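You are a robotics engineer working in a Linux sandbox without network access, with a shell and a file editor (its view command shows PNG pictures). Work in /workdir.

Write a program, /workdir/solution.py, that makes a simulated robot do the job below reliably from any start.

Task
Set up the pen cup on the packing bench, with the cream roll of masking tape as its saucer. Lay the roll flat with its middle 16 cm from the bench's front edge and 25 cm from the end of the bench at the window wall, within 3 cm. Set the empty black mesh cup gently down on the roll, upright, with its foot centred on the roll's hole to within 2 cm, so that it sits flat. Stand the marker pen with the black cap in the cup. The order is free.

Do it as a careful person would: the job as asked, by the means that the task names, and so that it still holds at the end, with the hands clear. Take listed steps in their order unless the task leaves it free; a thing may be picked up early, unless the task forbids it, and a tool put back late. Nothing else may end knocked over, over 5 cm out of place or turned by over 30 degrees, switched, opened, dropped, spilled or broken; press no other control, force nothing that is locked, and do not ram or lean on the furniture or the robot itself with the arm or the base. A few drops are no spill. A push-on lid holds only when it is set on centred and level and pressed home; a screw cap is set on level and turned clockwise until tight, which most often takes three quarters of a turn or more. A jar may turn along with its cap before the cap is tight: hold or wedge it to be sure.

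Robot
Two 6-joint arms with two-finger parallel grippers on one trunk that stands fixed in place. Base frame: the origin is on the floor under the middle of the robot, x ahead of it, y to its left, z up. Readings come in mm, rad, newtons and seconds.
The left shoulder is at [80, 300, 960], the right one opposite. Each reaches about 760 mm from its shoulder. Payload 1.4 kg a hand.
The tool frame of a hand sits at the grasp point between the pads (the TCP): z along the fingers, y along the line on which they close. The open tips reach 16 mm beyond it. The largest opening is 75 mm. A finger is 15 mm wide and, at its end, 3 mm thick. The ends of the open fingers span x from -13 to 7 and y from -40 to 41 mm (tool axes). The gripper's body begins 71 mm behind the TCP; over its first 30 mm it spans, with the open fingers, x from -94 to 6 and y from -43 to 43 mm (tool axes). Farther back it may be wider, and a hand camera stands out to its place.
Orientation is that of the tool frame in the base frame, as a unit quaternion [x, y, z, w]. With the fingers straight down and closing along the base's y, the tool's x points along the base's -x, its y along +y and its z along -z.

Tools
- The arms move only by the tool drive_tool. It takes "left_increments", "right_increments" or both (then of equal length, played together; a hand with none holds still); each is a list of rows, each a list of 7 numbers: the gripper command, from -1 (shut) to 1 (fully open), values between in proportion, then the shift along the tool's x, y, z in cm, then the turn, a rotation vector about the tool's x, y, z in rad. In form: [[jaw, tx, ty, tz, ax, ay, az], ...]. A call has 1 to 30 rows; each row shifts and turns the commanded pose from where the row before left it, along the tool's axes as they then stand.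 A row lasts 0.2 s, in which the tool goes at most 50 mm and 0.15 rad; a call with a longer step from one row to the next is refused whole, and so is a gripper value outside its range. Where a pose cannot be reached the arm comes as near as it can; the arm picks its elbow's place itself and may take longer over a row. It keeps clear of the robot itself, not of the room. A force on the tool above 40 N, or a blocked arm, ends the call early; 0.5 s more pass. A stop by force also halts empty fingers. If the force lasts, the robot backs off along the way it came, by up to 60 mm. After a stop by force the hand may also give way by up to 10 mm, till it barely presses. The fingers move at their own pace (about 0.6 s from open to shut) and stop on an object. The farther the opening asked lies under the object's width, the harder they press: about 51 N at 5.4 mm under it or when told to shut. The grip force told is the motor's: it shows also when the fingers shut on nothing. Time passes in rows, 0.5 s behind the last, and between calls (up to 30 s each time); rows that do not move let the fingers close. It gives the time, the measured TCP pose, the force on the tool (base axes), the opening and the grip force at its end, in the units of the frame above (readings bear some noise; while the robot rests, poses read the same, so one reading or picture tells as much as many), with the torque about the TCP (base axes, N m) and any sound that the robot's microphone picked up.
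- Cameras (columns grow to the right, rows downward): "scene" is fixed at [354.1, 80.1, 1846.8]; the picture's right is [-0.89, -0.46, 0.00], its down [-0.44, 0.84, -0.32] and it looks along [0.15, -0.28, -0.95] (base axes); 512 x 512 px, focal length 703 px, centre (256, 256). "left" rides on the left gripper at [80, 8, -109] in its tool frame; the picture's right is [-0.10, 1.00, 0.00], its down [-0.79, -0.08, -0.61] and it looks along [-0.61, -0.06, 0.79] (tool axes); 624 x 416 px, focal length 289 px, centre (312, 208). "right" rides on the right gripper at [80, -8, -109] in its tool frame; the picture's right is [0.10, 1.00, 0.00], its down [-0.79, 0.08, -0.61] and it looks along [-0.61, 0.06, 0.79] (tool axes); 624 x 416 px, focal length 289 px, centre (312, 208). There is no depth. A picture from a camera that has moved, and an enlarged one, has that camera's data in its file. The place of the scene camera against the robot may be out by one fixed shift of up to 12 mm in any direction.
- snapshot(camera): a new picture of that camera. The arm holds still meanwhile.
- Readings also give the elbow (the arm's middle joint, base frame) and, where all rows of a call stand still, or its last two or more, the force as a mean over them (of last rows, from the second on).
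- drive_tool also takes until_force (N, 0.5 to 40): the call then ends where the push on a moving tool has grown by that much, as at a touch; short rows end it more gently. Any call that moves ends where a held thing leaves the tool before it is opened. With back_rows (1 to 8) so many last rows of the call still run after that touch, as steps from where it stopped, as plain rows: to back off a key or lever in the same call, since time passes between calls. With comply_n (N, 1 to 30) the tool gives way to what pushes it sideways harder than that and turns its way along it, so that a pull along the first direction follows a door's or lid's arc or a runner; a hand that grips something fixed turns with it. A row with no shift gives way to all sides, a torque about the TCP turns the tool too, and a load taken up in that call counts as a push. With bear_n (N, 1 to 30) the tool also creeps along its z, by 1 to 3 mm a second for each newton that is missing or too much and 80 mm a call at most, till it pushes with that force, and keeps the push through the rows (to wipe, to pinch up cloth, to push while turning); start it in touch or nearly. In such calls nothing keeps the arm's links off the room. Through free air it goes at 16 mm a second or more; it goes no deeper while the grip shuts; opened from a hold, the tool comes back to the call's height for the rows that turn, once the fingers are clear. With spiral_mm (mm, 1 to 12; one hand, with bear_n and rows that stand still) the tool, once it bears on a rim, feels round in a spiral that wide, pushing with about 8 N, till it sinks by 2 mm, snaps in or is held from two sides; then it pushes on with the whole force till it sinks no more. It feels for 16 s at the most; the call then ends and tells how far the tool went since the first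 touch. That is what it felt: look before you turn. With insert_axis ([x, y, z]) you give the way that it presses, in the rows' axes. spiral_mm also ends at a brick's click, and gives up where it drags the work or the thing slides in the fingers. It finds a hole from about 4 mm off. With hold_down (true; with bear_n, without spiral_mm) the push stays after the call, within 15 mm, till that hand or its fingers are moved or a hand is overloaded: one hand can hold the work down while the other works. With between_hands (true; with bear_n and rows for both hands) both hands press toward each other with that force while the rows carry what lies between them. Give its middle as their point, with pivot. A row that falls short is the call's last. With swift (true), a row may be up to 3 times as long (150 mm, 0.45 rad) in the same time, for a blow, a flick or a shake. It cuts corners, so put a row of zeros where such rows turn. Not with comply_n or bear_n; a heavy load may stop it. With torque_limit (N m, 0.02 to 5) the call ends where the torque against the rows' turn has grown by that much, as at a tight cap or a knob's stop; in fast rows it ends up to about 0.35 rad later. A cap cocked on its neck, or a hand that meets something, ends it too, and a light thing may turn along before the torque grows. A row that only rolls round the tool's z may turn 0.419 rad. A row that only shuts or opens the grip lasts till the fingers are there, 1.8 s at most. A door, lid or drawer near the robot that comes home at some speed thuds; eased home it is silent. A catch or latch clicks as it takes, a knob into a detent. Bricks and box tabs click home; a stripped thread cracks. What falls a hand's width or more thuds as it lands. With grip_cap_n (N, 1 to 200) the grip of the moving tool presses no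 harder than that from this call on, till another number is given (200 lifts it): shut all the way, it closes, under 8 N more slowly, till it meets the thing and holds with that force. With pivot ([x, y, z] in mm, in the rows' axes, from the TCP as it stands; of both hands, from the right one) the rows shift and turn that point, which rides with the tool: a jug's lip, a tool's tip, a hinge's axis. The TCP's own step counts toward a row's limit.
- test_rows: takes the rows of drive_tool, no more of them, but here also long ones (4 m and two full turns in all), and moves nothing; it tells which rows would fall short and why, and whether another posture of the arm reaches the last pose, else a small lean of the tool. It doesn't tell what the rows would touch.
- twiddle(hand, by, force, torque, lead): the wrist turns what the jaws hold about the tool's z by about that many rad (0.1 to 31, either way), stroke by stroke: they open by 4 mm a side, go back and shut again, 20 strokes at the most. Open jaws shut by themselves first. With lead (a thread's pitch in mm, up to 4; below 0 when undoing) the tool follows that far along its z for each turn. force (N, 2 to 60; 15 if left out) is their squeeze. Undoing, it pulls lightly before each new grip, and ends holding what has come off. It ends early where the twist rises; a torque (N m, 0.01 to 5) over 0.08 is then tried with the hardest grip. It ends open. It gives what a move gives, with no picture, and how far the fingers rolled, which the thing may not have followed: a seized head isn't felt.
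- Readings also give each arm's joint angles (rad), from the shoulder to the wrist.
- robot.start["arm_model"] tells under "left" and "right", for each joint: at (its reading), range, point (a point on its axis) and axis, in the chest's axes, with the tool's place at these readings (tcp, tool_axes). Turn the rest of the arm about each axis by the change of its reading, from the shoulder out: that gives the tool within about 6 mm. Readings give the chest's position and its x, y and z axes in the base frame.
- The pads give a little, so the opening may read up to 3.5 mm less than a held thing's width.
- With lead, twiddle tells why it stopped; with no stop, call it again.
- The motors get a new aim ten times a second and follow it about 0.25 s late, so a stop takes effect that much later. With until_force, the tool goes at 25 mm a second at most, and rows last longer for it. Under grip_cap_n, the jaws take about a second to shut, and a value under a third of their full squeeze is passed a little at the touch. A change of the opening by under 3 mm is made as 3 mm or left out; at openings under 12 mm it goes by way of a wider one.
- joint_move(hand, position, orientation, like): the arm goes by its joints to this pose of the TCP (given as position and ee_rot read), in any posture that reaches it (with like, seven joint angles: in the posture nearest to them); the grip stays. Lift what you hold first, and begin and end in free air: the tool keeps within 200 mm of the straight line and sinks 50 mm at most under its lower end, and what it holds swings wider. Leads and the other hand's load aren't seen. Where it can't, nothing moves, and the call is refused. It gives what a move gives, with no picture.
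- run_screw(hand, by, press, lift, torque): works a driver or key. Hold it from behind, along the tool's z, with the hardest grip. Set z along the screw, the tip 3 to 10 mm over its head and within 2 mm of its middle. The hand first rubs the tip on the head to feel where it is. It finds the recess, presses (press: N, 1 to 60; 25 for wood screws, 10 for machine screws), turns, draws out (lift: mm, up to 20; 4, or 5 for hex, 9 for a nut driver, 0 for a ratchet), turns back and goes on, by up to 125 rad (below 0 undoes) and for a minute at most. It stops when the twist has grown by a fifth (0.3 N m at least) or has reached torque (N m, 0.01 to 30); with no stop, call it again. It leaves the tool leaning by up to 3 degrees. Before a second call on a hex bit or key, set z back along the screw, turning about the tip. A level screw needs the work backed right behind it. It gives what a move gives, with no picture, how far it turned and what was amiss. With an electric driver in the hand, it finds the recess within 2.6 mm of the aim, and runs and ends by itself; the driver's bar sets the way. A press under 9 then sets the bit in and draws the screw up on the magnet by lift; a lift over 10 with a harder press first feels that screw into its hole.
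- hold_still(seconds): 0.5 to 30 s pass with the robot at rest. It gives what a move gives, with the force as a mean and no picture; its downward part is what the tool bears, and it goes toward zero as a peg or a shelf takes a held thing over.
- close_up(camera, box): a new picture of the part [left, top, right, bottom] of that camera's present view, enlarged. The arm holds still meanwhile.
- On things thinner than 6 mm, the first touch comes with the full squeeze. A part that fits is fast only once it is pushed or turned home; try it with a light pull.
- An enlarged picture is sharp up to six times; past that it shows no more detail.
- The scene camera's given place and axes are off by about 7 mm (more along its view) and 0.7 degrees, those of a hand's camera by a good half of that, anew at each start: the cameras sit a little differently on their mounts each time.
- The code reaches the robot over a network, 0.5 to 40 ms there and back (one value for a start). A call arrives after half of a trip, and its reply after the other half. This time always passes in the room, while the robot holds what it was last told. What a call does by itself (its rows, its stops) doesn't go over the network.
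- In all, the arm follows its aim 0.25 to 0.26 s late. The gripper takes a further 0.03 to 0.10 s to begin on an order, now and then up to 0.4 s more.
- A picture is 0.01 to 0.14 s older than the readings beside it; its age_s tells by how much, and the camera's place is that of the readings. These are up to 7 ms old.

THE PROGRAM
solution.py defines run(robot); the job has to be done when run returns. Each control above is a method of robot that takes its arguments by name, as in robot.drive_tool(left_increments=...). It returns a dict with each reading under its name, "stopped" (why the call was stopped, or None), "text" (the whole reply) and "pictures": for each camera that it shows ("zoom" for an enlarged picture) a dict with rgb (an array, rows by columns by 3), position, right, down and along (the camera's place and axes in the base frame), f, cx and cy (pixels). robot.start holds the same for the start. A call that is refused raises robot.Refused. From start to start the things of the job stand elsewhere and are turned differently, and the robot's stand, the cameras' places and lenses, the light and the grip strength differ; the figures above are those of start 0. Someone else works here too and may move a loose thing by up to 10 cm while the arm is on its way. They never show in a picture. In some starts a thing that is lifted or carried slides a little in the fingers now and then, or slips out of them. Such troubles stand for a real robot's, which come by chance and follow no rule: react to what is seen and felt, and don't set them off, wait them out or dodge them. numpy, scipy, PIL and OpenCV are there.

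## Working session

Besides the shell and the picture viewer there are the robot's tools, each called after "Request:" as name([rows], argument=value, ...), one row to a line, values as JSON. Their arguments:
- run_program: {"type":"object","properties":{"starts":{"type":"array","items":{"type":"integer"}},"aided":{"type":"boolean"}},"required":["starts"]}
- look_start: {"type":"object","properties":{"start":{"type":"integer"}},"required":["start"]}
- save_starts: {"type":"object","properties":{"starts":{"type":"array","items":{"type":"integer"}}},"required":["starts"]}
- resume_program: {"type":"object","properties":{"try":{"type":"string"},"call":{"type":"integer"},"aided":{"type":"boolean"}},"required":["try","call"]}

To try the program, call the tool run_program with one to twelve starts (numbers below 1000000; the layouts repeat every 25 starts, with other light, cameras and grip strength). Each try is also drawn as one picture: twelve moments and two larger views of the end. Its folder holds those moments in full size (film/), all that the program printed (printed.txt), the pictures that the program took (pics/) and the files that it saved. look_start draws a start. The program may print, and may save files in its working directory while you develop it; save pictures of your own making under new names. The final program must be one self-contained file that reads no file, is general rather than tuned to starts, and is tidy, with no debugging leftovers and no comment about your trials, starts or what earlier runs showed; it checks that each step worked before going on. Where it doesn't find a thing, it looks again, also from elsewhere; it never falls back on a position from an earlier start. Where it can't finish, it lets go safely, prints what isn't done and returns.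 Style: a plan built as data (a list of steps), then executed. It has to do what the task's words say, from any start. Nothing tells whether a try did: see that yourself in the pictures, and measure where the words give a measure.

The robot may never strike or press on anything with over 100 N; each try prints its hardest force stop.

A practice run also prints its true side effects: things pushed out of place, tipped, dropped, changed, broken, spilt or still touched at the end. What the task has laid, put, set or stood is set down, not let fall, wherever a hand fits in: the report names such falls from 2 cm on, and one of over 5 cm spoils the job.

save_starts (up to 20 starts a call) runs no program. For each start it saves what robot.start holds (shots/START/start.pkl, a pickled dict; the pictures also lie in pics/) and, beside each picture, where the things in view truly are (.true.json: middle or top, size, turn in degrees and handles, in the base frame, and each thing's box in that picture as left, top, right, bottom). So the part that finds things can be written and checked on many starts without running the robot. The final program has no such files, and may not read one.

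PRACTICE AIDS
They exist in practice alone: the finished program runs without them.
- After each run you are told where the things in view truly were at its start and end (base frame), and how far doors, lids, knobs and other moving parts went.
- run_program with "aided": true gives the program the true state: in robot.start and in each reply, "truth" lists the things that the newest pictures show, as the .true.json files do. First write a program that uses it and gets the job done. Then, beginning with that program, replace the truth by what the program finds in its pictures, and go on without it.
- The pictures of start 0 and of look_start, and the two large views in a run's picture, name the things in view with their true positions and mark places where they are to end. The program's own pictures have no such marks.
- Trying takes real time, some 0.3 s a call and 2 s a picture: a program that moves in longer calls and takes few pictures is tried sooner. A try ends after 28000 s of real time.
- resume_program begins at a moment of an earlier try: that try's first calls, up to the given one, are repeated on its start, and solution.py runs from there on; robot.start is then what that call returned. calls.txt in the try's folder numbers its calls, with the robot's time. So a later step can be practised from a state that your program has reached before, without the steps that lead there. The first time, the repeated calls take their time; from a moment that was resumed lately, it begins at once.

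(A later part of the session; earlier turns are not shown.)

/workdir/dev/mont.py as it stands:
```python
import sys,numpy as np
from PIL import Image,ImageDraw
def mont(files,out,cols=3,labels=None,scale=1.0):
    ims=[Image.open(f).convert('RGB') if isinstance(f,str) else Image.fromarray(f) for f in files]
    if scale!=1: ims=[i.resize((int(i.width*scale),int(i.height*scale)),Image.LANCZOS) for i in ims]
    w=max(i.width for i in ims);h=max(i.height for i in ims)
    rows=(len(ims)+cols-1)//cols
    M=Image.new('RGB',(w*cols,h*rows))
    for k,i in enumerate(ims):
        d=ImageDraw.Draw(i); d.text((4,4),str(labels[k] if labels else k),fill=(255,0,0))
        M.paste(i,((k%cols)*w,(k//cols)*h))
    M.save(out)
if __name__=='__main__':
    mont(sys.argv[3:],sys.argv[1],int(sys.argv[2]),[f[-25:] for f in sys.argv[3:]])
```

```bash
cd /workdir && grep -v "search\|refine" runs/037_start55/log.txt | cut -c1-260 | sed -n 1,140p
```

```text
   [10 t6] survey: corner [ 390.2 -308. ] -0.6 dz 4.4 cup [318.7 232. ] z899 t0 roll [138.7  54.5] z862 t0 pen [ 30.6 343.8] z859 t90 stands False TRUE roll[529, -244, 862]t0 cup[710, -66, 899]t0 pen[420, 47, 859]t0
lay the roll at its place
   [10 t6] choose: right tilt 30 turn 10 side 1
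   [14 t12] recheck: saw cup roll pen
   [14 t12] match: right roll d[ 0.2 10.8 -0.2] 0.6deg bias [ 0.4 11.6 -0.2] twist [-0.5 -0.2  0.3] mounts 2
   [14 t12] choose: right tilt 30 turn 10 side 1
   [17 t16] match: right roll d[ 0.3  1.7 -0.1] 0.4deg bias [ 0.3 13.3 -0.4] twist [-0.5  0.2  0.3] mounts 3
   [22 t21] sink: miss [ 0.7  0.5 -0.8] [-0.2 -0.3 -0.1] lag [1.1 0.1 7.4] F 0.9
   [23 t21] match: right roll d[-0.1  0.1 -0.3] 0.2deg bias [ 0.2 13.5 -0.8] twist [-0.6  0.   0.4] mounts 4
   [25 t23] sink: miss [-0.8 -0.4 -0.5] [-0.  -0.1 -0.1] lag [-0.1 -0.4  6.1] F 2.0
   [26 t24] set_jaw: 0 -> 17.0
   [29 t28] check_load: [  1.3 -45.7   8.5] [-0.5, 0.002, -0.866] tilt 0.2 err [ 0.5 -0.9  0.6] open 17.0 TRUE roll[522, -243, 886]t0 cup[710, -66, 899]t0 pen[420, 47, 859]t0
   [30 t28] recheck: saw cup pen
   [32 t32] check_load: [  1.1 -45.6   8.2] [-0.498, 0.006, -0.867] tilt 0.1 err [-0.3  0.9  3.8] open 17.0 TRUE roll[551, -53, 889]t1 cup[710, -66, 899]t0 pen[420, 47, 859]t0
   [33 t32] recheck: saw cup pen
   [42 t40] sink: miss [1.7 1.6 5. ] [ 0.3 -0.5  0.1] lag [-0.  -0.5  5.8] F 1.7
   release masking tape fell [ 0.  0. -1.]
   [50 t48] survey: corner [ 390.2 -308. ] -0.6 dz 4.4 cup [318.7 232. ] z899 t0 roll [163.7 249.8] z862 t0 pen [ 30.7 343.8] z859 t90 stands False TRUE roll[555, -48, 862]t0 cup[710, -66, 899]t0 pen[420, 47, 859]t0
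set the cup on the roll
   [50 t48] choose: right tilt 64 turn 20 side -1
   [54 t55] recheck: saw cup roll pen
   [54 t55] match: right cup d[2.7 5.4 0.6] 0.6deg bias [ 3.3 17.9 -0.8] twist [-0.2  0.1 -0.1] mounts 5
   [54 t55] choose: right tilt 66 turn 50 side 1
   [57 t59] match: right cup d[-2.8  2.9  3.3] 2.2deg bias [-1.  18.2  2.8] twist [-0.1  2.2 -0.5] mounts 5
   [58 t61] sink: miss [5.1 2.1 0.2] [-1.2  0.6 -0.1] lag [ 1.3 -1.3 -0.6] F 1.1
   [59 t61] match: right cup d[-0.6  0.3 -0.6] 2.1deg bias [-0.  20.1  2.2] twist [ 0.   0.1 -0.7] mounts 5
   [61 t62] reach: miss [-1.5  0.4 -5. ] [-0.2  0.7  0.4] lag [ -0.8  -0.3 -14.2]
   [64 t65] sink: miss [-0.7  0.2 -0.8] [-0.   0.1  0. ] lag [-0.7 -0.2 -9.6] F -0.3
   [65 t66] set_jaw: 0 -> 5.5
   [68 t70] check_load: [ 42.2 -37.8  21.3] [-0.914, 0.04, -0.404] tilt 2.4 err [ 0.6 -2.7  1. ] open 5.5 TRUE roll[555, -48, 862]t0 cup[706, -65, 929]t2 pen[420, 47, 859]t0
   [69 t70] recheck: saw roll pen
   !! call 70 stopped in row 6 (right hand): the held thing left the tool; the commanded pose is now the measured one ['stopped in row 6 (right hand): the held thing left the tool; the commanded pose is now the measured one']
the right hand was stopped: stopped in row 6 (right hand): the held thing left the tool; the commanded pose is now the measured one
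   [79 t81] survey: corner [ 390.2 -308. ] -0.6 dz 4.4 cup [236.8 356.9] z890 t90 roll [162.1 249.5] z862 t0 pen [ 30.6 343.8] z859 t90 stands False TRUE roll[553, -48, 862]t0 cup[628, 59, 890]t90 pen[420, 47, 859]t0
set the cup on the roll
   [79 t81] choose: right tilt 64 turn 30 side -1
   [83 t91] recheck: saw cup roll
   [83 t91] match: right cup d[-7.4 -4.2 -1.6] 1.7deg bias [-7.2 16.8  0.6] twist [ 0.  -0.4 -0.7] mounts 5
   [83 t91] choose: right tilt 64 turn 30 side -1
   [87 t96] match: right cup d[ 0.7 -1.4  1.3] 1.6deg bias [-6.2 15.5  2. ] twist [ 0.  -0.6 -0.7] mounts 5
   [103 t108] match: right cup d[ 1.1 -0.6  1.1] 1.5deg bias [-4.7 15.1  3.1] twist [ 0.  -1.1 -0.7] mounts 5
   [103 t108] sink: miss [-2.5  1.2 -2.1] [-0.1  0.1  0.6] lag [ -3.3   3.  -10.6] F -1.9
   [104 t109] set_jaw: 0 -> 5.2
   [107 t113] check_load: [42.4 39.6 23.6] [-0.917, -0.045, -0.397] tilt 87.4 err [-0.5 -0.   0.7] open 5.2 TRUE roll[553, -48, 862]t0 cup[627, 58, 910]t89 pen[420, 47, 859]t0
   [108 t113] recheck: saw roll pen
   [111 t119] check_load: [42.  39.9 26. ] [-0.902, -0.052, -0.429] tilt 1.7 err [ 8.  -2.1 -0.5] open 5.2 TRUE roll[553, -48, 862]t0 cup[552, -45, 961]t0 pen[420, 47, 859]t0
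   [112 t119] recheck: saw roll pen
   [127 t132] sink: miss [2.  0.5 1.1] [ 0.2 -0.6 -0. ] lag [-2.9 -0.   0.3] F 1.2
   release pen pot fell [ 3.  2. -1.]
   [135 t140] survey: corner [ 390.2 -308. ] -0.6 dz 4.4 cup [168.9 253. ] z924 t0 roll [162.1 249.5] z862 t0 pen [ 30.6 343.8] z859 t90 stands False TRUE roll[553, -48, 862]t0 cup[560, -44, 924]t0 pen[420, 47, 859]t0
stand the pen in the cup
   [135 t140] choose: left tilt 10 turn 0 side 1
   [135 t140] choose: left tilt 10 turn 0 side 1
   [139 t147] recheck: saw cup roll
   [141 t151] recheck: saw cup roll pen
   [141 t151] match: left pen d[-5.3  8.4 -2.2] 3.6deg bias [-2.8  8.3 -2.2] twist [ 0.6 -0.  -3.6] mounts 2
   [142 t154] choose: left tilt 10 turn 0 side 1
   [145 t157] match: left pen d[ 0.7  3.  -1.8] 0.4deg bias [-2.4 11.4 -4. ] twist [ 0.6 -0.  -3.2] mounts 3
   [150 t162] sink: miss [ 1.2 -1.7 -1. ] [-0.4 -0.5 -0. ] lag [-0.8 -3.2  4.7] F 1.8
   [151 t162] match: left pen d[-1.3 -0.5 -0.5] 0.3deg bias [-3.7 10.9 -4.5] twist [ 0.6 -0.  -3.2] mounts 4
   [158 t168] sink: miss [-0.4 -0.   1.1] [-0.2  0.1  0.1] lag [-1.9 -3.2  7.9] F 2.4
   [159 t169] set_jaw: 0 -> 15.5
   [162 t172] check_load: [47.  -0.5 20.7] [0.981, -0.0, 0.193] tilt 91.1 err [2.5 0.3 0.6] open 15.5 TRUE roll[553, -48, 862]t0 cup[560, -44, 924]t0 pen[419, 49, 879]t1
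   [163 t172] recheck: saw cup
   [167 t179] check_load: [42.3 -1.1 37.6] [0.967, -0.006, 0.254] tilt 156.5 err [ 6.3 -1.5  8.9] open 15.2 TRUE roll[553, -48, 862]t0 cup[560, -44, 924]t0 pen[481, 15, 937]t77
   [168 t179] match: left cup d[10.4 -3.8  7.4] 1.1deg bias [5.3 7.2 1.1] twist [ 0.7  1.  -3.7] mounts 4
   !! call 169 stopped in row 5 (left hand): the held thing left the tool; the commanded pose is now the measured one ['stopped in row 5 (left hand): the held thing left the tool; the commanded pose is now the measured one']
the left hand was stopped: stopped in row 5 (left hand): the held thing left the tool; the commanded pose is now the measured one
   [176 t190] survey: corner [ 390.2 -308. ] -0.6 dz 4.4 cup [168.9 252.9] z924 t0 roll [162.1 249.5] z862 t0 pen [196.6 324.5] z859 t90 stands False TRUE roll[553, -48, 862]t0 cup[560, -44, 924]t0 pen[587, 28, 859]t18
stand the pen in the cup
   [176 t190] choose: left tilt -40 turn 24 side 1
   [176 t190] choose: left tilt -40 turn 24 side 1
   [180 t197] recheck: saw cup roll
the hand doesn't see the pen
   [187 t206] survey: corner [ 390.2 -308. ] -0.6 dz 4.4 cup [168.9 253. ] z924 t0 roll [162.1 249.5] z862 t0 pen [196.6 324.5] z859 t90 stands False TRUE roll[553, -48, 862]t0 cup[560, -44, 924]t0 pen[587, 28, 859]t18
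stand the pen in the cup
   [187 t206] choose: left tilt -32 turn 24 side 1
   [187 t206] choose: left tilt -32 turn 24 side 1
   [191 t214] recheck: saw cup roll pen
   [191 t214] match: left pen d[ 20.2  -6.1 -23.3] 0.3deg bias [ 25.6   1.3 -22.2] twist [ 0.6  1.  -3.8] mounts 5
   [191 t214] choose: left tilt -32 turn 24 side 1
the pen has been moved by 30 mm
   [194 t218] choose: left tilt -32 turn 12 side 1
the pen has been moved by 21 mm
   [198 t221] recheck: saw cup roll pen
   [198 t221] choose: left tilt -40 turn 24 side 1
   [202 t224] recheck: saw cup roll pen
   [202 t224] match: left pen d[-1.7  5.4 10. ] 0.5deg bias [ 23.8   6.4 -12.2] twist [ 0.9  1.2 -3.4] mounts 5
   [202 t224] choose: left tilt -40 turn 24 side 1
the pen has been moved by 21 mm
   [205 t228] choose: left tilt -40 turn 6 side 1
the pen has been moved by 18 mm
   [209 t231] recheck: saw cup roll pen
the pen doesn't stay put
   [216 t239] survey: corner [ 390.2 -308. ] -0.6 dz 4.4 cup [168.9 253. ] z924 t0 roll [162.1 249.5] z862 t0 pen [196.6 324.4] z859 t90 stands False TRUE roll[553, -48, 862]t0 cup[560, -44, 924]t0 pen[587, 28, 859]t18
stand the pen in the cup
   [216 t239] choose: left tilt -32 turn 24 side 1
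   [216 t239] choose: left tilt -32 turn 24 side 1
   [220 t247] recheck: saw cup roll pen
the hand doesn't see the pen
   [227 t255] survey: corner [ 390.2 -308. ] -0.6 dz 4.4 cup [168.9 253. ] z924 t0 roll [162.1 249.5] z862 t0 pen [196.6 324.4] z859 t90 stands False TRUE roll[553, -48, 862]t0 cup[560, -44, 924]t0 pen[587, 28, 859]t18
stand the pen in the cup
   [227 t255] choose: left tilt -32 turn 24 side 1
   [227 t255] choose: left tilt -32 turn 24 side 1
   [231 t262] recheck: saw cup roll pen
the hand doesn't see the pen
   [238 t271] survey: corner [ 390.2 -308. ] -0.6 dz 4.4 cup [168.9 253. ] z924 t0 roll [162.1 249.5] z862 t0 pen [196.6 324.4] z859 t90 stands False TRUE roll[553, -48, 862]t0 cup[560, -44, 924]t0 pen[587, 28, 859]t18
stand the pen in the cup
   [238 t271] choose: left tilt -24 turn 18 side 1
   [238 t271] choose: left tilt -24 turn 18 side 1
   [242 t278] recheck: saw cup roll pen
   [242 t278] match: left pen d[-18.1  -0.4   8.4] 0.9deg bias [ 6.   6.8 -3.8] twist [ 0.6  0.9 -4. ] mounts 5
   [242 t278] choose: left tilt -40 turn 24 side 1
   [245 t282] match: left pen d[-0.3  4.1  3.8] 0.7deg bias [ 5.7 11.2 -0.1] twist [ 0.9  1.1 -3.6] mounts 5
   [247 t285] sink: miss [ 0.7 -0.5 -0.9] [ 0.1  0.1 -0. ] lag [-1.7 -1.6  1.5] F 0.3
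   [248 t285] match: left pen d[-1.2  0.5  1.2] 0.2deg bias [ 4.5 11.6  1.1] twist [ 0.8  1.1 -3.7] mounts 5
   [252 t288] sink: miss [ 1.2 -0.1  0.7] [0.  0.1 0.1] lag [-1.5 -1.3  2.6] F 1.2
   [253 t290] set_jaw: 0 -> 15.2
   [256 t293] check_load: [ 40.6  -0.2 -13.2] [0.767, 0.011, -0.642] tilt 90.0 err [ 1.9 -2.3  0.2] open 15.2 TRUE roll[553, -48, 862]t0 cup[560, -44, 924]t0 pen[584, 30, 882]t17
   [257 t293] recheck: saw cup roll
   [261 t300] check_load: [ 41.2   0.2 -14.3] [0.763, 0.014, -0.646] tilt 89.8 err [-1.9 -5.1 -3.4] open 15.2 TRUE roll[553, -48, 862]t0 cup[560, -44, 924]t0 pen[430, 161, 892]t17
   [262 t300] recheck: saw cup roll
   [275 t311] sink: miss [ 1.9 -0.5 -0.1] [-0.2 -0.5  0.2] lag [2.1 0.4 6. ] F 2.1
   release marker pen fell [ 0.  0. -2.]
   [283 t320] survey: corner [ 390.2 -308. ] -0.6 dz 4.4 cup [168.9 252.9] z924 t0 roll [162.1 249.5] z862 t0 pen [ 40.3 454.8] z859 t90 stands False TRUE roll[553, -48, 862]t0 cup[560, -44, 924]t0 pen[432, 159, 859]t18
stand the pen in the cup
   [283 t320] choose: left tilt 2 turn 0 side 1
   [283 t320] choose: left tilt 2 turn 0 side 1
   [287 t328] recheck: saw cup roll
   [287 t328] match: left pen d[-4.4 -2.9 -4. ] 0.6deg bias [ 0.1  8.7 -2.9] twist [ 0.8  1.1 -3.8] mounts 5
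   [287 t328] choose: left tilt 2 turn 0 side 1
   [290 t331] match: left pen d[ 0.6 -1.3  0.6] 0.2deg bias [ 0.9  7.4 -2.3] twist [ 0.8  1.1 -3.6] mounts 5
   [294 t336] sink: miss [ 1.  -1.7  0.2] [-0.3 -0.2 -0.1] lag [ 2.3 -0.3  6.8] F 1.7
   [295 t336] match: left pen d[ 0.9 -1.   0.2] 0.2deg bias [ 1.7  6.4 -2.1] twist [ 0.8  1.1 -3.6] mounts 5
   [299 t339] sink: miss [-0.3 -0.2  0.4] [-0.2 -0.1 -0. ] lag [ 1.4 -0.5  6.8] F 2.9
   [300 t340] set_jaw: 0 -> 15.5
   [303 t343] check_load: [48.   0.  10.6] [1.0, -0.003, 0.01] tilt 88.6 err [1.4 0.4 2.3] open 15.5 TRUE roll[553, -48, 862]t0 cup[560, -44, 924]t0 pen[429, 159, 883]t18
   [304 t343] recheck: saw cup
   [306 t347] check_load: [49.2  0.   6.2] [0.999, 0.004, -0.05] tilt 140.6 err [0.8 2.1 5.8] open 15.5 TRUE roll[553, -48, 862]t0 cup[560, -44, 924]t0 pen[467, 35, 952]t54
   stripes 0.65
```

```bash
cd /workdir && cat src/4_job.py
```

```text
# ---------------------------------------------------------------- the job

RESTS = {  # how each thing may have come to rest: range of its tilt, range of its height over the bench, samples
    ROLL: (((0, 0), (0, 0), 50000), ((4, 25), (0, 0), 250000)),
    CUP: (((0, 0), (0, 25), 50000), ((4, 35), (0, 8), 300000), ((90, 90), (0, 0), 300000),
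          ((35, 88), (0, 12), 600000)),
    PEN: (((90, 90), (0, 0), 900000), ((70, 110), (0, 25), 1500000)),
}
LEVEL, ANY_WAY = (0.001, 0.001, 0.05), 0.05


class Job:
    def __init__(self, robot):
        self.robot = robot
        self.right, self.left = Hand(robot, "right"), Hand(robot, "left")
        self.hands = self.right, self.left
        self.bench = None
        self.scene_shift = np.zeros(3)
        self.wood = self.attempt = None

    @property
    def things(self):
        return self.bench.things

    # -- looking

    def scene(self, box=None):
        """The scene camera's view, or a part of it enlarged, with the arms masked."""
        if box is None:
            picture = self.robot.snapshot(camera="scene")["pictures"]["scene"]
        else:
            picture = self.robot.close_up(camera="scene", box=box)["pictures"]["zoom"]
        view = View(picture, self.wood)
        view.eye = view.eye + self.scene_shift
        self.wood = self.wood or view.wood
        for hand in self.hands:
            hand.hide_from(view)
        return view

    def close_up(self, view, point, size=85.0):
        half = max(43, int(size * view.scale(point)))
        x, y = np.clip(view.project(point), half, [view.width - half, view.height - half]).astype(int).tolist()
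        return self.scene([x - half, y - half, x + half, y + half])

    def mask_cup(self, view, shape):
        if shape is ROLL and CUP in self.things:
            view.hide(self.things[CUP].skin(), 2)

    def seek_in_scene(self, view, shape):
        """Looks for a thing anywhere on the bench, and measures it in an enlarged picture. It counts as askew
        only if that fits clearly better."""
        self.mask_cup(view, shape)
        best = Thing(shape, np.zeros(3), UP)
        for tilts, lift, count in RESTS[shape]:
            swing = np.array(LEVEL if tilts[0] == tilts[1] else ANY_WAY)
            places = strewn(shape, self.bench.spot(250, 270), 330, tilts, count, lift)
            rough = view.search(shape, *places, shift=(10, 10, 6), swing=2 * swing)
            if rough.quality > 0.6 * shape.sure:
                close = self.close_up(view, rough.middle)
                self.mask_cup(close, shape)
                found = close.search_near(rough, (1.5, 1.5, 5), ANY_WAY, 2000)
                flat = close.search_near(found.levelled(), (1.5, 1.5, 5), np.array(LEVEL), 2000)
                if found.askew < 0.05:
                    flat.quality = max(flat.quality, found.quality)
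                best = max(best, flat, found, key=lambda fit: fit.quality - 0.15 * (fit.askew >= 0.05))
            if best.quality > shape.sure + 0.17:
                break
        return best if best.sure else None

    def seek_by_hand(self, shape):
        """Looks for a thing with the hands' cameras, from several places."""
        for hand, back, along in ((self.right, 130, 110), (self.right, 300, 130), (self.right, 200, 300),
                                  (self.left, 110, 420), (self.left, 260, 330)):
            spot = self.bench.spot(back, along)
            out = hand.outward(spot)
            try:
                self.travel(hand, Pose(spot - 130 * out + 175 * UP, tilted(out, np.radians(32))), 40)
            except Trouble:
                continue
            view = hand.look()
            self.mask_cup(view, shape)
            self.park(hand)
            for tilts, lift, count in RESTS[shape]:
                found = view.search_near(view.search(shape, *strewn(shape, spot, 150, tilts, count // 2, lift)), 3.0)
                if found.quality > shape.sure + 0.1 and abs(found.top - BENCH_TOP) < 160:
                    return found
        return None

    def find_bench(self):
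        found = find_corner(self.scene())
        for hand in self.hands:
            found = found or find_corner(hand.look())
        if found is None:
            raise Trouble("the bench's edges are not to be seen")
        self.bench = Bench(*found)
        view = self.scene()
        roll = self.seek_in_scene(view, ROLL)
        if roll and roll.tilt < 0.1:
            # The roll's known size tells how high the camera is over the bench.
            self.scene_shift = (BENCH_TOP + ROLL.length / 2 - roll.middle[2]) * UP
            self.bench = Bench(*(find_corner(self.scene()) or found))

    def find_pen_in_cup(self, view):
        cup, count = self.things[CUP], 60000
        ends = [cup.along(height) + level(unit(level(RANDOM.normal(size=(count, 3)))) * 30
                                          * RANDOM.uniform(size=(count, 1)) ** 0.4) for height in (-45, 49)]
        rising = unit(ends[1] - ends[0])
        axes = rising * RANDOM.choice([-1, 1], (count, 1))
        pen = self.close_up(view, cup.middle, 100).search(PEN, ends[0] + rising * PEN.length / 2, axes, 3.0, 0.05)
        return pen if pen.quality > 0.4 else None

    def survey(self):
        """Takes the hands out of the way and finds everything anew."""
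        for hand in self.hands:
            self.park(hand)
        if self.bench is None:
            self.find_bench()
        known, self.bench.things = self.things, {}
        self.bench.pen_stands = False
        view = self.scene()
        try:
            for shape in (CUP, ROLL, PEN):
                found = self.seek_in_scene(view.copy(), shape)
                if shape is PEN and not (found and self.bench.gap(found.middle, self.things[CUP]) > 0):
                    found = self.find_pen_in_cup(view)
                    self.bench.pen_stands = found is not None
                found = found or self.seek_by_hand(shape)
                if found is None:
                    raise Trouble(f"the {shape.name} is not to be found")
                self.things[shape] = found
            for shape in (ROLL, CUP, PEN):
                self.settle(self.things[shape], view.eye)
        finally:
            self.bench.things = {**known, **self.things}
        self.bench.map_clutter(view)

    def settle(self, thing, eye=None):
        """Notes a thing's place. One that is all but level is level, and as high as what bears it: that is
        surer than its size in a picture, so it is moved to that height along the line from the eye."""
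        axis, middle, roll = thing.axis, thing.middle, self.things[ROLL]
        if thing.askew < (0.1 if thing.shape is PEN else 0.035):
            axis = thing.levelled().axis
            on_roll = thing.shape is not ROLL and self.bench.gap(middle, roll) < -8
            rise = BENCH_TOP + on_roll * ROLL.length + half_height(thing.shape, axis) - middle[2]
            middle = middle + rise * (UP if eye is None else (eye - middle) / (eye - middle)[2])
        self.things[thing.shape] = Thing(thing.shape, middle, axis)

    def recheck(self, shapes):
        """Checks in the scene camera, as far as the arms let it see, that things are where they were, and
        follows those that were moved. Tells which of them it saw."""
        view, saw = self.scene(), set()
        for hand in self.hands:
            if hand.load:
                view.hide(hand.held.skin(), 5)
        for shape in (shape for shape in (CUP, PEN, ROLL) if shape in shapes):
            if CUP in shapes:
                self.mask_cup(view, shape)
            known, swing = self.things[shape], 2 * np.array(LEVEL)
            fit = view.refine(known, (5, 5, 0.5), swing)
            if fit.quality < shape.sure + 0.15:
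                tilts, lift = np.degrees([known.tilt] * 2), (0, 25 * (shape is CUP))
                places = strewn(shape, known.middle, 125, tilts, 200000 if shape is PEN else 30000, lift)
                other = view.search(shape, *places, shift=(10, 10, 2), swing=swing)
                if other.quality > max(shape.sure + 0.1, fit.quality + 0.2) and other.share > 0.4:
                    fit = other
            if fit.sure:
                saw.add(shape)
                if norm(fit.middle - known.middle) > 6 or angle_between(fit.axis, known.axis) > 0.1:
                    print(f"the {shape.name} has been moved by {norm(fit.middle - known.middle):.0f} mm")
                    self.settle(fit, view.eye)
            elif fit.share > 0.7 and fit.quality < 0.6 * shape.sure:
                raise Trouble(f"the {shape.name} is no longer where it was")
        return saw

    def sight(self, view, shape, spread):
        """Finds a resting thing in the view of a hand's camera."""
        known = self.things[shape]
        self.mask_cup(view, shape)
        swing = (0.004, 0.004, 0.04) if shape is PEN else min(0.03, spread / 250)
        seen = view.search_near(known, (spread, spread, min(spread, 12.0)), swing, 20000 if spread < 10 else 60000)
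        if not seen.sure:
            tilts, count = np.degrees([known.tilt] * 2), 600000 if shape is PEN else 100000
            lift = known.bottom - BENCH_TOP + np.array([-spread, spread])
            rough = view.search(shape, *strewn(shape, known.middle, 120, tilts, count, lift), swing=swing)
            seen = view.search_near(rough, 3.0, swing)
        if not seen.sure:
            raise Trouble(f"the hand doesn't see the {shape.name}")
        return seen

    def home_in(self, hand, shape, spread, trust):
        """Ties the hand's frame to a thing if it is seen within trust of its known place. If not, the thing
        has been moved: it is followed, and False is told."""
        view = hand.look()
        if hand.load:
            view.hide(hand.held.skin(), 4)
        seen, known = self.sight(view, shape, spread), self.things[shape]
        if seen.apart(known, trust):
            print(f"the {shape.name} has been moved by {norm(seen.middle - known.middle):.0f} mm")
            self.settle(seen)
            return False
        hand.match(seen, known, hand.pose)
        return True

    def check_load(self, hand):
        """Makes sure that the thing is still in the fingers, and measures how it sits there now. Tells the view."""
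        shape = hand.load.shape
        if hand.opening < WIDTH[shape][0]:
            raise Trouble(f"the {shape.name} has slipped out of the fingers")
        view = hand.look()
        seen = view.search_near(hand.held, 2.5, 0.03, 6000)
        if seen.quality < shape.sure + 0.15:
            seen = max(seen, view.search(shape, *hand.slid(80000)), key=lambda fit: fit.quality)
        if not seen.sure:
            raise Trouble(f"the hand doesn't see how it holds the {shape.name}")
        hand.hold(seen)
        return view

    # -- moving about

    def travel(self, hand, end, margin, pace=32.0):
        for share in (1.0, 0.75, 0.5, 0.3, 0.1):
            path = self.bench.route(hand, end, share * margin)
            if path:
                hand.follow(path, pace)
                return
        raise Trouble(f"there is no clear way for the {hand.name} hand")

    def raised(self, hand, pose, margin):
        """The pose, lifted as far as is needed to keep the hand and its load clear of everything."""
        return pose.moved(max(0.0, self.bench.lack_of(hand, pose, margin)) * UP)

    def park(self, hand):
        if hand.parked:
            return
        rest = Pose(hand.rest.at - hand.bias, hand.rest.axes @ hand.twist)
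        if self.bench is None:
            risen = hand.pose.moved(max(0.0, BENCH_TOP + 125 - hand.pose.at[2]) * UP)
            hand.follow(Pose(np.array([risen.at, rest.at]), np.array([risen.axes, rest.axes])))
        else:
            self.travel(hand, rest, 28)
        if norm(hand.read.at - hand.aim.at) > 9:
            hand.aim = hand.read
        hand.parked = True

    # -- taking and putting

    def choose(self, shape, placing_for, hands, to_stand):
        """The cheapest hand and grasp with which the thing can be both taken and put."""
        thing = self.things[shape]
        ways = grasps(shape, to_stand)
        each = [grasp.pose(thing) for grasp, _ in ways]
        poses = Pose(np.array([pose.at for pose in each]), np.array([pose.axes for pose in each]))
        hovers = np.array([grasp.hover(thing) for grasp, _ in ways])
        best = np.inf, None, None
        for hand in hands:
            costs = np.array([cost for _, cost in ways]) + 10 * (hand is self.left)
            costs += self.bench.strain(hand, poses, hovers) + hand.doubt(poses)
            able = np.flatnonzero(np.isfinite(costs))
            tips, rest = hand.hull(OPENING[shape])
            costs[able] += self.bench.crowding(poses[able].carry(rest), {shape}, 8.0)
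            costs[able] += self.bench.crowding(poses[able].carry(tips), {shape}, -5.0)
            for k in np.argsort(costs):
                if costs[k] >= best[0]:
                    break
                back = poses.axes[k].T
                load = Thing(shape, back @ (thing.middle - poses.at[k]), back @ thing.axis)
                cost = costs[k] + placing_for(load, back @ UP).best(self.bench, hand, shape)[1]
                if cost < best[0] and self.can_come_over(hand, thing, poses[k], hovers[k]):
                    best = cost, hand, ways[k][0]
        return best[1:]

    def can_come_over(self, hand, thing, pose, hover):
        over = self.raised(hand, pose.moved(hover), 3)
        return self.bench.slack(hand, over) > 3 and self.stand_off(hand, thing, pose, 38) is not None

    def can_take(self, shape, placing_for, to_stand=False):
        return self.choose(shape, placing_for, self.hands, to_stand)[0] is not None

    def stand_off(self, hand, thing, pose, margin):
        """A pose short of a grasp, within reach, from which the camera shows the whole thing, if there is one."""
        out = hand.outward(pose.at)
        if thing.shape is PEN:
            shift, axes = 70 * UP - 20 * out - 10 * pose.heading, pose.axes
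        elif thing.tilt > 1:
            shift, axes = pose.axes @ [15, 0, -90], pose.axes
        else:
            back, up = (55, 65) if thing.shape is ROLL else (95, 42)
            shift = up * UP - back * pose.heading
            axes = tilted(pose.heading, min(angle_between(pose.axes[:, 2], -UP), np.radians(48)))
        for nearer, lean, share in product((0, 30, 60, 100), (0.0, 0.15, 0.3, 0.5), (1.0, 0.75)):
            off = Pose(pose.at + share * shift - nearer * out, turn(lean * np.cross(out, UP)) @ axes)
            off = self.raised(hand, off, margin)
            if self.bench.slack(hand, off) > 5:
                return off
        return None

    def go_to_see(self, hand, thing, grasp, margin):
        pose = self.stand_off(hand, thing, grasp.pose(thing), margin)
        if pose is None:
            raise Trouble(f"the {hand.name} hand has no place to see the {thing.shape.name} from")
        self.travel(hand, pose, margin)

    def first_sight(self, hand, shape, grasp):
        """Ties the hand's frame to a thing from short of the grasp; False if the thing has been moved. Unless
        the hand sees it where it is known to be, a later picture of the scene has to show it still there."""
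        thing = self.things[shape]
        margin, spread = (26, 8.0) if hand.matched else (38, 18.0)
        self.go_to_see(hand, thing, grasp, margin)
        view, pose = hand.look(), hand.pose
        saw = self.recheck(self.things)
        if self.things[shape] is not thing:
            return False
        seen = self.sight(view, shape, spread)
        if shape not in saw and (not hand.matched or seen.apart(thing, 20)):
            self.park(hand)
            if shape not in self.recheck(self.things):
                raise Trouble(f"the {shape.name} is not to be seen")
            if self.things[shape] is not thing:
                return False
        hand.match(seen, thing, pose)
        if hand.parked:
            self.go_to_see(hand, thing, grasp, 26)
        return True

    def approach(self, shape, placing_for, to_stand):
        """Brings a hand over a thing, by sight. Tells the hand, the pose for the grasp and the one over it."""
        for _ in range(4):
            hand, grasp = self.choose(shape, placing_for, self.hands, to_stand)
            if hand is None:
                raise Trouble(f"no hand can take the {shape.name} where it is")
            self.park(self.left if hand is self.right else self.right)
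            self.attempt = hand, grasp.pose(self.things[shape])
            hand.set_jaw(OPENING[shape])
            if not self.first_sight(hand, shape, grasp):
                continue
            thing, grasp = self.things[shape], self.choose(shape, placing_for, (hand,), to_stand)[1]
            if grasp is None:
                continue
            pose = grasp.pose(thing)
            self.attempt = hand, pose
            over = pose.moved(grasp.hover(thing))
            self.travel(hand, over, 12, 16.0)
            hand.reach(over, 4.0)
            if self.home_in(hand, shape, 4.0, 14):
                return hand, pose, over
        raise Trouble(f"the {shape.name} doesn't stay put")

    def take(self, shape, placing_for, to_stand=False):
        hand, pose, over = self.approach(shape, placing_for, to_stand)
        thing = self.things[shape]
        if shape is not PEN and thing.tilt > 0.1:
            hand.way_out = unit(over.at - pose.at)
            for at in np.linspace(over.at, pose.at, 6):
                hand.reach(Pose(at, pose.axes), 2.5)
        elif hand.sink(pose.moved(10 * UP), 0.0) > 6:
            raise Trouble(f"the fingers met something over the {shape.name}")
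        if not self.home_in(hand, shape, 2.5, 9):
            raise Trouble(f"the {shape.name} is not between the fingers")
        miss = level(pose.at - hand.pose.at)
        if norm(miss) > 4:
            hand.reach(Pose(hand.pose.at + miss, pose.axes), 3.0, tries=2)
        if hand.sink(pose, 4.0 if shape is PEN else 0.0) > 6:
            raise Trouble(f"the fingers met something over the {shape.name}")
        hand.set_jaw(0.0)
        low, high = WIDTH[shape]
        if not low < hand.opening < high:
            raise Trouble(f"the fingers missed the {shape.name}")
        hand.hold(thing)
        self.attempt, hand.way_out = None, UP
        was_up = hand.pose.axes.T @ UP
        hand.origin = thing, hand.load, was_up, hand.bias, hand.twist
        hand.reach(hand.pose.moved(24 * UP - 4 * hand.outward(pose.at)), 5.0, 6.0)
        self.check_load(hand)
        return hand, was_up

    def carry(self, hand, placing):
        """Brings the load low over its place. The cup has to pass the roll even if it slides in the fingers."""
        height = 40 if hand.load.shape is CUP else 30
        pose, cost = placing.best(self.bench, hand, hand.load.shape)
        if not np.isfinite(cost):
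            raise Trouble(f"the {hand.load.shape.name} can't be put down as it is held")
        for margin in (20, 12, 6, 3):
            over = self.raised(hand, pose.moved(height * UP), margin)
            if self.bench.slack(hand, over) > 4:
                break
        self.travel(hand, over, height, 16.0)
        hand.reach(over, 4.0)

    def lower(self, hand, placing):
        """Lowers the load until its place bears it."""
        shape = hand.load.shape
        pose, _ = placing.best(self.bench, hand, shape, near=hand.pose)
        hand.reach(Pose(level(pose.at) + max(hand.pose.at[2], pose.at[2] + 16) * UP, pose.axes), 2.0)
        if hand.sink(pose.moved(-1.5 * UP), 11.0 if shape is PEN else 5.5) > 14:
            raise Trouble(f"the {shape.name} met something on its way down")

    def release(self, hand):
        """Opens the fingers and draws them off what they held."""
        thing = hand.held
        self.things[thing.shape], hand.load = thing, None
        if thing.shape is PEN and abs(thing.axis[2]) > 0.7:
            hand.set_jaw(46.0)
            hand.reach(hand.pose.moved(32 * UP - 12 * hand.pose.heading), 6.0, 6.0)
            hand.reach(hand.pose.moved(10 * UP - 60 * hand.pose.heading), 8.0)
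        else:
            hand.set_jaw(hand.opening + 15)
            hand.reach(hand.pose.moved(HOVER * UP), 6.0, 6.0)

    def shift(self, shape, spot_of, pointing=None):
        """Takes a thing and puts it down flat at the spot that spot_of tells."""
        def placing_for(load, up):
            return flat_on(spot_of(), pointing)(load, up)

        hand, was_up = self.take(shape, placing_for)
        others = set(self.things) - self.bench.riders(shape)
        self.recheck(others)
        for _ in range(3):
            spot = spot_of()
            self.carry(hand, placing_for(hand.load, was_up))
            self.check_load(hand)
            self.recheck(others)
            if norm(spot_of() - spot) < 15:
                self.lower(hand, placing_for(hand.load, was_up))
                self.release(hand)
                return
        raise Trouble(f"the place for the {shape.name} doesn't stay put")

    def give_up_load(self, hand):
        """Puts what the hand holds back where it came from, or else down where it is. What has swung too far in
        the fingers to be put flat is put as it was taken, so that the bench swings it back."""
        thing, as_taken, was_up, hand.bias, hand.twist = hand.origin
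        placing_for = flat_on(level(thing.middle) + thing.bottom * UP, thing.axis)
        placing = placing_for(hand.load, was_up)
        if not np.isfinite(placing.best(self.bench, hand, thing.shape)[1]):
            placing = placing_for(as_taken, was_up)
        try:
            self.carry(hand, placing)
            self.lower(hand, placing)
        except Trouble:
            if hand.opening >= WIDTH[hand.load.shape][0]:
                hand.sink(hand.pose.moved((BENCH_TOP - hand.held.bottom) * UP), 4.0)
        self.release(hand)

    def make_safe(self):
        """After trouble: notes a grasp that has failed, puts down what is held, and draws the fingers clear."""
        if self.attempt:
            (hand, pose), self.attempt = self.attempt, None
            hand.failed.append(pose)
        for hand in (hand for hand in self.hands if not hand.parked):
            try:
                if hand.load and hand.opening >= WIDTH[hand.load.shape][0]:
                    self.give_up_load(hand)
                else:
                    if hand.load:
                        self.things[hand.load.shape], hand.load = hand.held, None
                    hand.set_jaw(max(hand.opening, 30.0))
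                    hand.reach(hand.pose.moved(HOVER * hand.way_out), 8.0, 6.0)
            except Trouble as trouble:
                hand.load = None
                print(trouble)
            hand.matched, hand.way_out = False, UP

    # -- the steps

    def roll_spot(self):
        blocking = self.in_the_way()
        if blocking:
            raise Trouble(f"the {blocking[0].name} is in the roll's way")
        return self.bench.goal

    def in_the_way(self):
        return [shape for shape in (PEN, CUP) if self.bench.gap(self.bench.goal, self.things[shape]) < ROLL.radius + 4]

    def set_aside(self, shape):
        """Puts the cup or the pen on a free place near an arm, where it is easy to take again."""
        def bother(rest):
            base = min((hand.base for hand in self.hands), key=lambda base: norm(base - rest.middle))
            way = level(rest.middle - base)
            return max(norm(way), 400) + 0.2 * norm(rest.middle - now) + 60 * unit(way) @ rest.axis

        now = self.things[shape].middle
        axes = (self.bench.ways[1], -self.bench.ways[1]) if shape is PEN else (UP,)
        rests = [Thing(shape, self.bench.spot(back, along) + half_height(shape, axis) * UP, axis)
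                 for back in range(35, 300, 35) for along in range(65, 480, 35) for axis in axes]
        for rest in sorted((rest for rest in rests if self.bench.has_room(rest, 35)), key=bother)[:24]:
            spot = level(rest.middle) + BENCH_TOP * UP
            if norm(rest.middle - now) > 25 and self.can_take(shape, flat_on(spot, rest.axis)):
                self.shift(shape, lambda: spot, rest.axis)
                return
        raise Trouble(f"the {shape.name} can't be put aside")

    def roll_lies(self):
        roll = self.things[ROLL]
        return roll.tilt < 0.07 and norm(level(roll.middle - self.bench.goal)) < 18

    def lay_roll(self):
        roll = self.things[ROLL]
        covering = [shape for shape in (PEN, CUP) if self.bench.gap(roll.middle, self.things[shape]) < ROLL.radius - 8]
        blocking = [shape for shape in covering + self.in_the_way() if shape is CUP or not self.bench.pen_stands]
        if blocking:
            self.set_aside(blocking[0])
        else:
            self.shift(ROLL, self.roll_spot)

    def cup_sits(self):
        offset = self.things[CUP].foot - self.things[ROLL].along(ROLL.length / 2)
        if self.things[CUP].tilt > 0.06:
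            return False
        return norm(offset) < 19.5 if self.bench.pen_stands else norm(offset) < 15 and offset @ self.bench.ways[0] > 3

    def cup_spot(self):
        if not self.roll_lies():
            raise Trouble("the roll is no longer at its place")
        return self.things[ROLL].along(ROLL.length / 2) + CUP_OFFSET * self.bench.ways[0]

    def set_cup(self):
        if not self.bench.pen_stands and self.bench.gap(self.things[ROLL].middle, self.things[PEN]) < CUP.radius + 4:
            self.set_aside(PEN)
        else:
            self.shift(CUP, self.cup_spot)

    def into_cup(self, load, was_up=None):
        cup = self.things[CUP]
        return into(cup, unit(level(cup.middle - self.things[ROLL].middle)))(load, was_up)

    def bring_over_cup(self, hand):
        """Brings the held pen over the cup's mouth; False if it has slid in the fingers on the way."""
        was = hand.load
        pose, cost = self.into_cup(was).best(self.bench, hand, PEN)
        if not np.isfinite(cost):
            raise Trouble("the pen can't be stood up as it is held")
        # The wrist sags anew when it is raised, so the cup is measured from near that posture, with room to spare.
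        dip = max(0.0, angle_between(pose.axes[:, 2], -UP) - np.radians(56)) * np.cross(UP, pose.heading)
        before = self.raised(hand, Pose(pose.at + 12 * UP - 100 * pose.heading, turn(dip) @ pose.axes), 40)
        self.travel(hand, before, 40, 14.0)
        stripes = self.check_load(hand).stripes(hand.held)
        if angle_between(was.axis, hand.load.axis) > 0.17:
            return False
        if not self.home_in(hand, CUP, 12.0, 30):
            raise Trouble("the cup is no longer on the roll")
        placing = self.into_cup(hand.load)
        over = placing.best(self.bench, hand, PEN, near=hand.pose)[0].moved(placing.lift * UP)
        for at, within in ((level(hand.pose.at) + over.at[2] * UP, 5.0), (over.at, 3.0)):
            hand.reach(Pose(at, over.axes), within, 15.0)
            # Against the wall the barrel's outline is too faint to fit, but a shift of its stripes still shows.
            if hand.look().stripes(hand.held) @ stripes < 0.65:
                return False
        return True

    def stand_pen(self):
        if not self.can_take(PEN, self.into_cup, to_stand=True):
            self.set_aside(PEN)
            return
        hand, _ = self.take(PEN, self.into_cup, to_stand=True)
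        self.recheck({CUP})
        for _ in range(5):
            if self.bring_over_cup(hand):
                self.lower(hand, self.into_cup(hand.load))
                self.release(hand)
                return
            print("the pen has slid in the fingers")
        raise Trouble("the pen doesn't stay put in the fingers")


@dataclass
class Step:
    name: str
    done: Callable[[], bool]
    do: Callable[[], None]
    tries: int = 7


def run(robot):
    job = Job(robot)
    plan = [
        Step("lay the roll at its place", job.roll_lies, job.lay_roll),
        Step("set the cup on the roll", job.cup_sits, job.set_cup),
        Step("stand the pen in the cup", lambda: job.bench.pen_stands, job.stand_pen),
    ]
    left, blind = plan, 0
    while blind < 3:
        try:
            job.survey()
            left, blind = [step for step in plan if not step.done()], 0
            if not left or left[0].tries == 0:
                break
            left[0].tries -= 1
            print(left[0].name)
            left[0].do()
        except (Trouble, robot.Refused) as trouble:
            print(trouble)
            blind += 1
            job.make_safe()
    for step in left:
        print("not done:", step.name)
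    if not left:
        print("all done")
```

```bash
cd /workdir && cat dev/lk.py; grep -n "search pen\|refine pen\|doesn't\|moved\|match: left pen" runs/037_start55/log.txt | cut -c1-130 | sed -n 40,100p
```

```text
import sys,pickle,glob,numpy as np,cv2
sys.path.insert(0,'/workdir/dev')
import sol
from mont import mont
SH={'roll':sol.ROLL,'cup':sol.CUP,'pen':sol.PEN}
def load(run):
    r,_,st=str(run).partition('/'); d=glob.glob(f'/workdir/runs/{int(r):03d}_start{st or "*"}')[0]
    return pickle.load(open(d+'/looks.pkl','rb'))
def view(L,fit=None):
    pic=dict(L['pic']); pic['rgb']=cv2.imdecode(L['png'],1)
    v=sol.View(pic,L['wood']); v.rgb=pic['rgb']
    if fit is not None:
        v.eye,v.axes=fit['eye'],fit['axes']; v.hidden=cv2.imdecode(fit['hidden'],0)
    return v
def pts(v,thing):
    p,t,i,c=sol.outline(thing,v.eye); fr=sol.eye_frames(thing.middle,thing.axis,v.eye)
    return v.project(thing.middle+p@fr)
def draw(v,things,zoom=False,k=2,size=620,mask=True):
    P=[pts(v,t) for t,_ in things]
    x0,y0,x1,y1=0,0,v.width,v.height
    if zoom and P:
        a=np.concatenate(P[-1:]); lo=a.min(0)-20; hi=a.max(0)+20; c=(lo+hi)/2; h=max(hi-lo)/2
        x0,y0,x1,y1=max(0,int(c[0]-h)),max(0,int(c[1]-h)),min(v.width,int(c[0]+h)),min(v.height,int(c[1]+h))
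        if x1-x0<10 or y1-y0<10: x0,y0,x1,y1=0,0,v.width,v.height
    k=size/max(x1-x0,y1-y0)
    im=v.rgb.copy()
    if mask:
        e=cv2.morphologyEx(v.hidden,cv2.MORPH_GRADIENT,np.ones((2,2),np.uint8))>0; im[e]=(im[e]*0.5+np.array([0,60,127])).astype(np.uint8)
    im=cv2.resize(im[y0:y1,x0:x1],None,fx=k,fy=k,interpolation=cv2.INTER_CUBIC)
    for p,(t,col) in zip(P,things):
        for q,s in zip(p,v.shows(p)):
            q=(q-[x0,y0]+0.5)*k-0.5
            if abs(q).max()<5000: cv2.circle(im,(int(round(q[0]*8)),int(round(q[1]*8))),10,col if s else (0,120,255),-1,cv2.LINE_AA,3)
    return im
if __name__=='__main__':
    args=[a for a in sys.argv[1:] if not a.startswith('-')]; z='-z' in sys.argv; raw='-r' in sys.argv
    ims=[];labs=[]
    run=args[0]; Ls=load(run)
    for a in args[1:]:
        if ':' in a: run,a=a.split(':'); Ls=load(run)
        a,_,f=a.partition('.')
        L=Ls[int(a)]; fits=L['fits']
        if f: fits=[fits[int(f)]]
        v=view(L,fits[-1] if fits else None)
        th=[(sol.Thing(SH[f['shape']],f['middle'],f['axis']),(255,0,0) if f['q']<SH[f['shape']].sure else (0,255,0)) for f in fits]
        im=draw(v,th,z,size=460 if len(args)>5 else 620)
        if raw and not z: im=draw(v,[],False,size=460 if len(args)>5 else 620,mask=False)
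        ims.append(im); labs.append(f"{run}:v{a} {L['tag']} "+' '.join(f"{f['shape']}{f['q']:.2f}" for f in fits[-3:]))
    mont(ims,'/workdir/view/a.png',3 if len(args)>5 else 2,labs)
186:      v58 search pen [688.2 131.6 846.7] [0.14, -0.99, 0.0] q0.28 s0.65
187:the hand doesn't see the pen
194:      v60 search pen [590.   14.7 857.2] [-1.0, 0.1, 0.0] q0.96 s1.00
195:      v63 search pen [591.4  15.1 850.3] [-1.0, 0.09, -0.01] q0.91 s1.00
196:      v63 search pen [591.4  15.1 850.5] [-1.0, 0.09, 0.0] q0.91 s1.00
203:      v65 refine pen d[-0.9 -1.4 -0. ] q0.79 s0.32
204:      v65 search pen [551.2  -9.7 859. ] [0.89, 0.46, 0.0] q0.38 s0.57
207:      v64 search pen [610.4   8.3 835.7] [-1.0, 0.1, 0.0] q1.00 s0.55
208:   [191 t214] match: left pen d[ 20.2  -6.1 -23.3] 0.3deg bias [ 25.6   1.3 -22.2] twist [ 0.6  1.  -3.8] mounts 5
210:      v66 search pen [570.7  23.1 879.5] [-1.0, 0.09, -0.01] q0.99 s0.71
211:the pen has been moved by 30 mm
214:      v68 refine pen d[ 3.2 -6.8  0. ] q0.55 s0.72
215:      v68 search pen [589.6  14.5 858.9] [-1.0, 0.1, 0.0] q0.88 s0.83
216:the pen has been moved by 21 mm
221:      v70 refine pen d[ 0.1 -0.  -0. ] q0.89 s0.70
224:      v69 search pen [587.9  19.9 869. ] [-1.0, 0.09, -0.0] q1.00 s0.54
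225:   [202 t224] match: left pen d[-1.7  5.4 10. ] 0.5deg bias [ 23.8   6.4 -12.2] twist [ 0.9  1.2 -3.4] mounts 5
227:      v71 search pen [572.5  19.1 870.9] [-0.99, 0.1, -0.01] q0.99 s0.81
228:the pen has been moved by 21 mm
232:      v73 refine pen d[ 1.4 -3.1  0. ] q0.48 s0.71
233:      v73 search pen [589.7  14.2 858.9] [-1.0, 0.09, 0.0] q0.84 s0.78
234:the pen has been moved by 18 mm
237:the pen doesn't stay put
244:      v74 search pen [590.1  14.7 857.1] [-0.99, 0.1, 0.0] q0.96 s1.00
245:      v77 search pen [591.3  14.9 851.4] [-1.0, 0.09, 0.0] q0.91 s1.00
246:      v77 search pen [591.4  15.  850.6] [-1.0, 0.09, -0.0] q0.91 s1.00
252:      v79 refine pen d[-0.8 -0.8 -0. ] q0.86 s0.34
255:      v78 search pen [612.    8.3 860.2] [-1.0, 0.1, -0.01] q0.47 s0.52
256:      v78 search pen [627.3   6.  857.5] [0.99, -0.1, -0.0] q0.51 s0.60
257:      v78 search pen [629.2   5.5 856. ] [0.99, -0.1, 0.0] q0.51 s0.60
258:the hand doesn't see the pen
265:      v80 search pen [590.1  14.7 857.3] [-0.99, 0.1, 0.0] q0.96 s1.00
266:      v83 search pen [591.4  15.  850.5] [-1.0, 0.09, -0.0] q0.91 s1.00
267:      v83 search pen [591.4  15.  850.3] [-1.0, 0.09, 0.0] q0.91 s1.00
274:      v85 refine pen d[-0.8  0.  -0. ] q0.89 s0.36
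277:      v84 search pen [606.9  10.2 865.2] [-0.99, 0.1, 0.0] q0.47 s0.52
278:      v84 search pen [632.8   4.5 852.8] [1.0, -0.1, 0.0] q0.51 s0.60
279:      v84 search pen [631.    5.1 854.3] [0.99, -0.1, -0.0] q0.51 s0.60
280:the hand doesn't see the pen
287:      v86 search pen [590.1  14.7 857.3] [-0.99, 0.1, 0.0] q0.96 s1.00
288:      v89 search pen [591.4  15.  850.5] [-1.0, 0.09, -0.0] q0.91 s1.00
289:      v89 search pen [591.4  15.  850.4] [-1.0, 0.09, 0.0] q0.91 s1.00
296:      v91 refine pen d[-0.7  0.1 -0. ] q0.98 s0.61
299:      v90 search pen [572.2  13.9 867.4] [-0.99, 0.1, -0.01] q1.00 s0.79
300:   [242 t278] match: left pen d[-18.1  -0.4   8.4] 0.9deg bias [ 6.   6.8 -3.8] twist [ 0.6  0.9 -4. ] mounts 5
302:      v92 search pen [590.   18.4 862.8] [-1.0, 0.08, -0.01] q1.00 s0.66
303:   [245 t282] match: left pen d[-0.3  4.1  3.8] 0.7deg bias [ 5.7 11.2 -0.1] twist [ 0.9  1.1 -3.6] mounts 5
305:      v93 search pen [589.   14.8 860.2] [-1.0, 0.09, -0.0] q0.99 s0.75
306:   [248 t285] match: left pen d[-1.2  0.5  1.2] 0.2deg bias [ 4.5 11.6  1.1] twist [ 0.8  1.1 -3.7] mounts 5
309:      v94 search pen [587.8  15.5 882.2] [-1.0, 0.1, 0.0] q0.99 s0.61
314:      v96 search pen [430.  143.7 888.6] [-0.26, 0.97, 0.0] q0.95 s0.61
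327:      v98 search pen [435.4 146.9 856.5] [-0.27, 0.96, -0.0] q0.97 s1.00
328:      v101 search pen [434.8 151.4 837.8] [-0.28, 0.95, 0.12] q0.99 s1.00
329:      v101 search pen [435.2 147.6 853.2] [-0.28, 0.96, 0.0] q0.94 s1.00
335:      v103 refine pen d[0. 0. 0.] q0.00 s0.00
336:      v103 search pen [440.6 202.  859. ] [0.83, -0.55, 0.0] q0.72 s0.36
339:      v102 search pen [430.9 143.6 855. ] [-0.28, 0.96, 0.01] q1.00 s0.84
340:   [287 t328] match: left pen d[-4.4 -2.9 -4. ] 0.6deg bias [ 0.1  8.7 -2.9] twist [ 0.8  1.1 -3.8] mounts 5
342:      v104 search pen [435.8 145.1 859.6] [-0.28, 0.96, -0.0] q1.00 s0.71
343:   [290 t331] match: left pen d[ 0.6 -1.3  0.6] 0.2deg bias [ 0.9  7.4 -2.3] twist [ 0.8  1.1 -3.6] mounts 5
345:      v105 search pen [436.1 145.4 859.2] [-0.28, 0.96, 0.0] q1.00 s0.71
```

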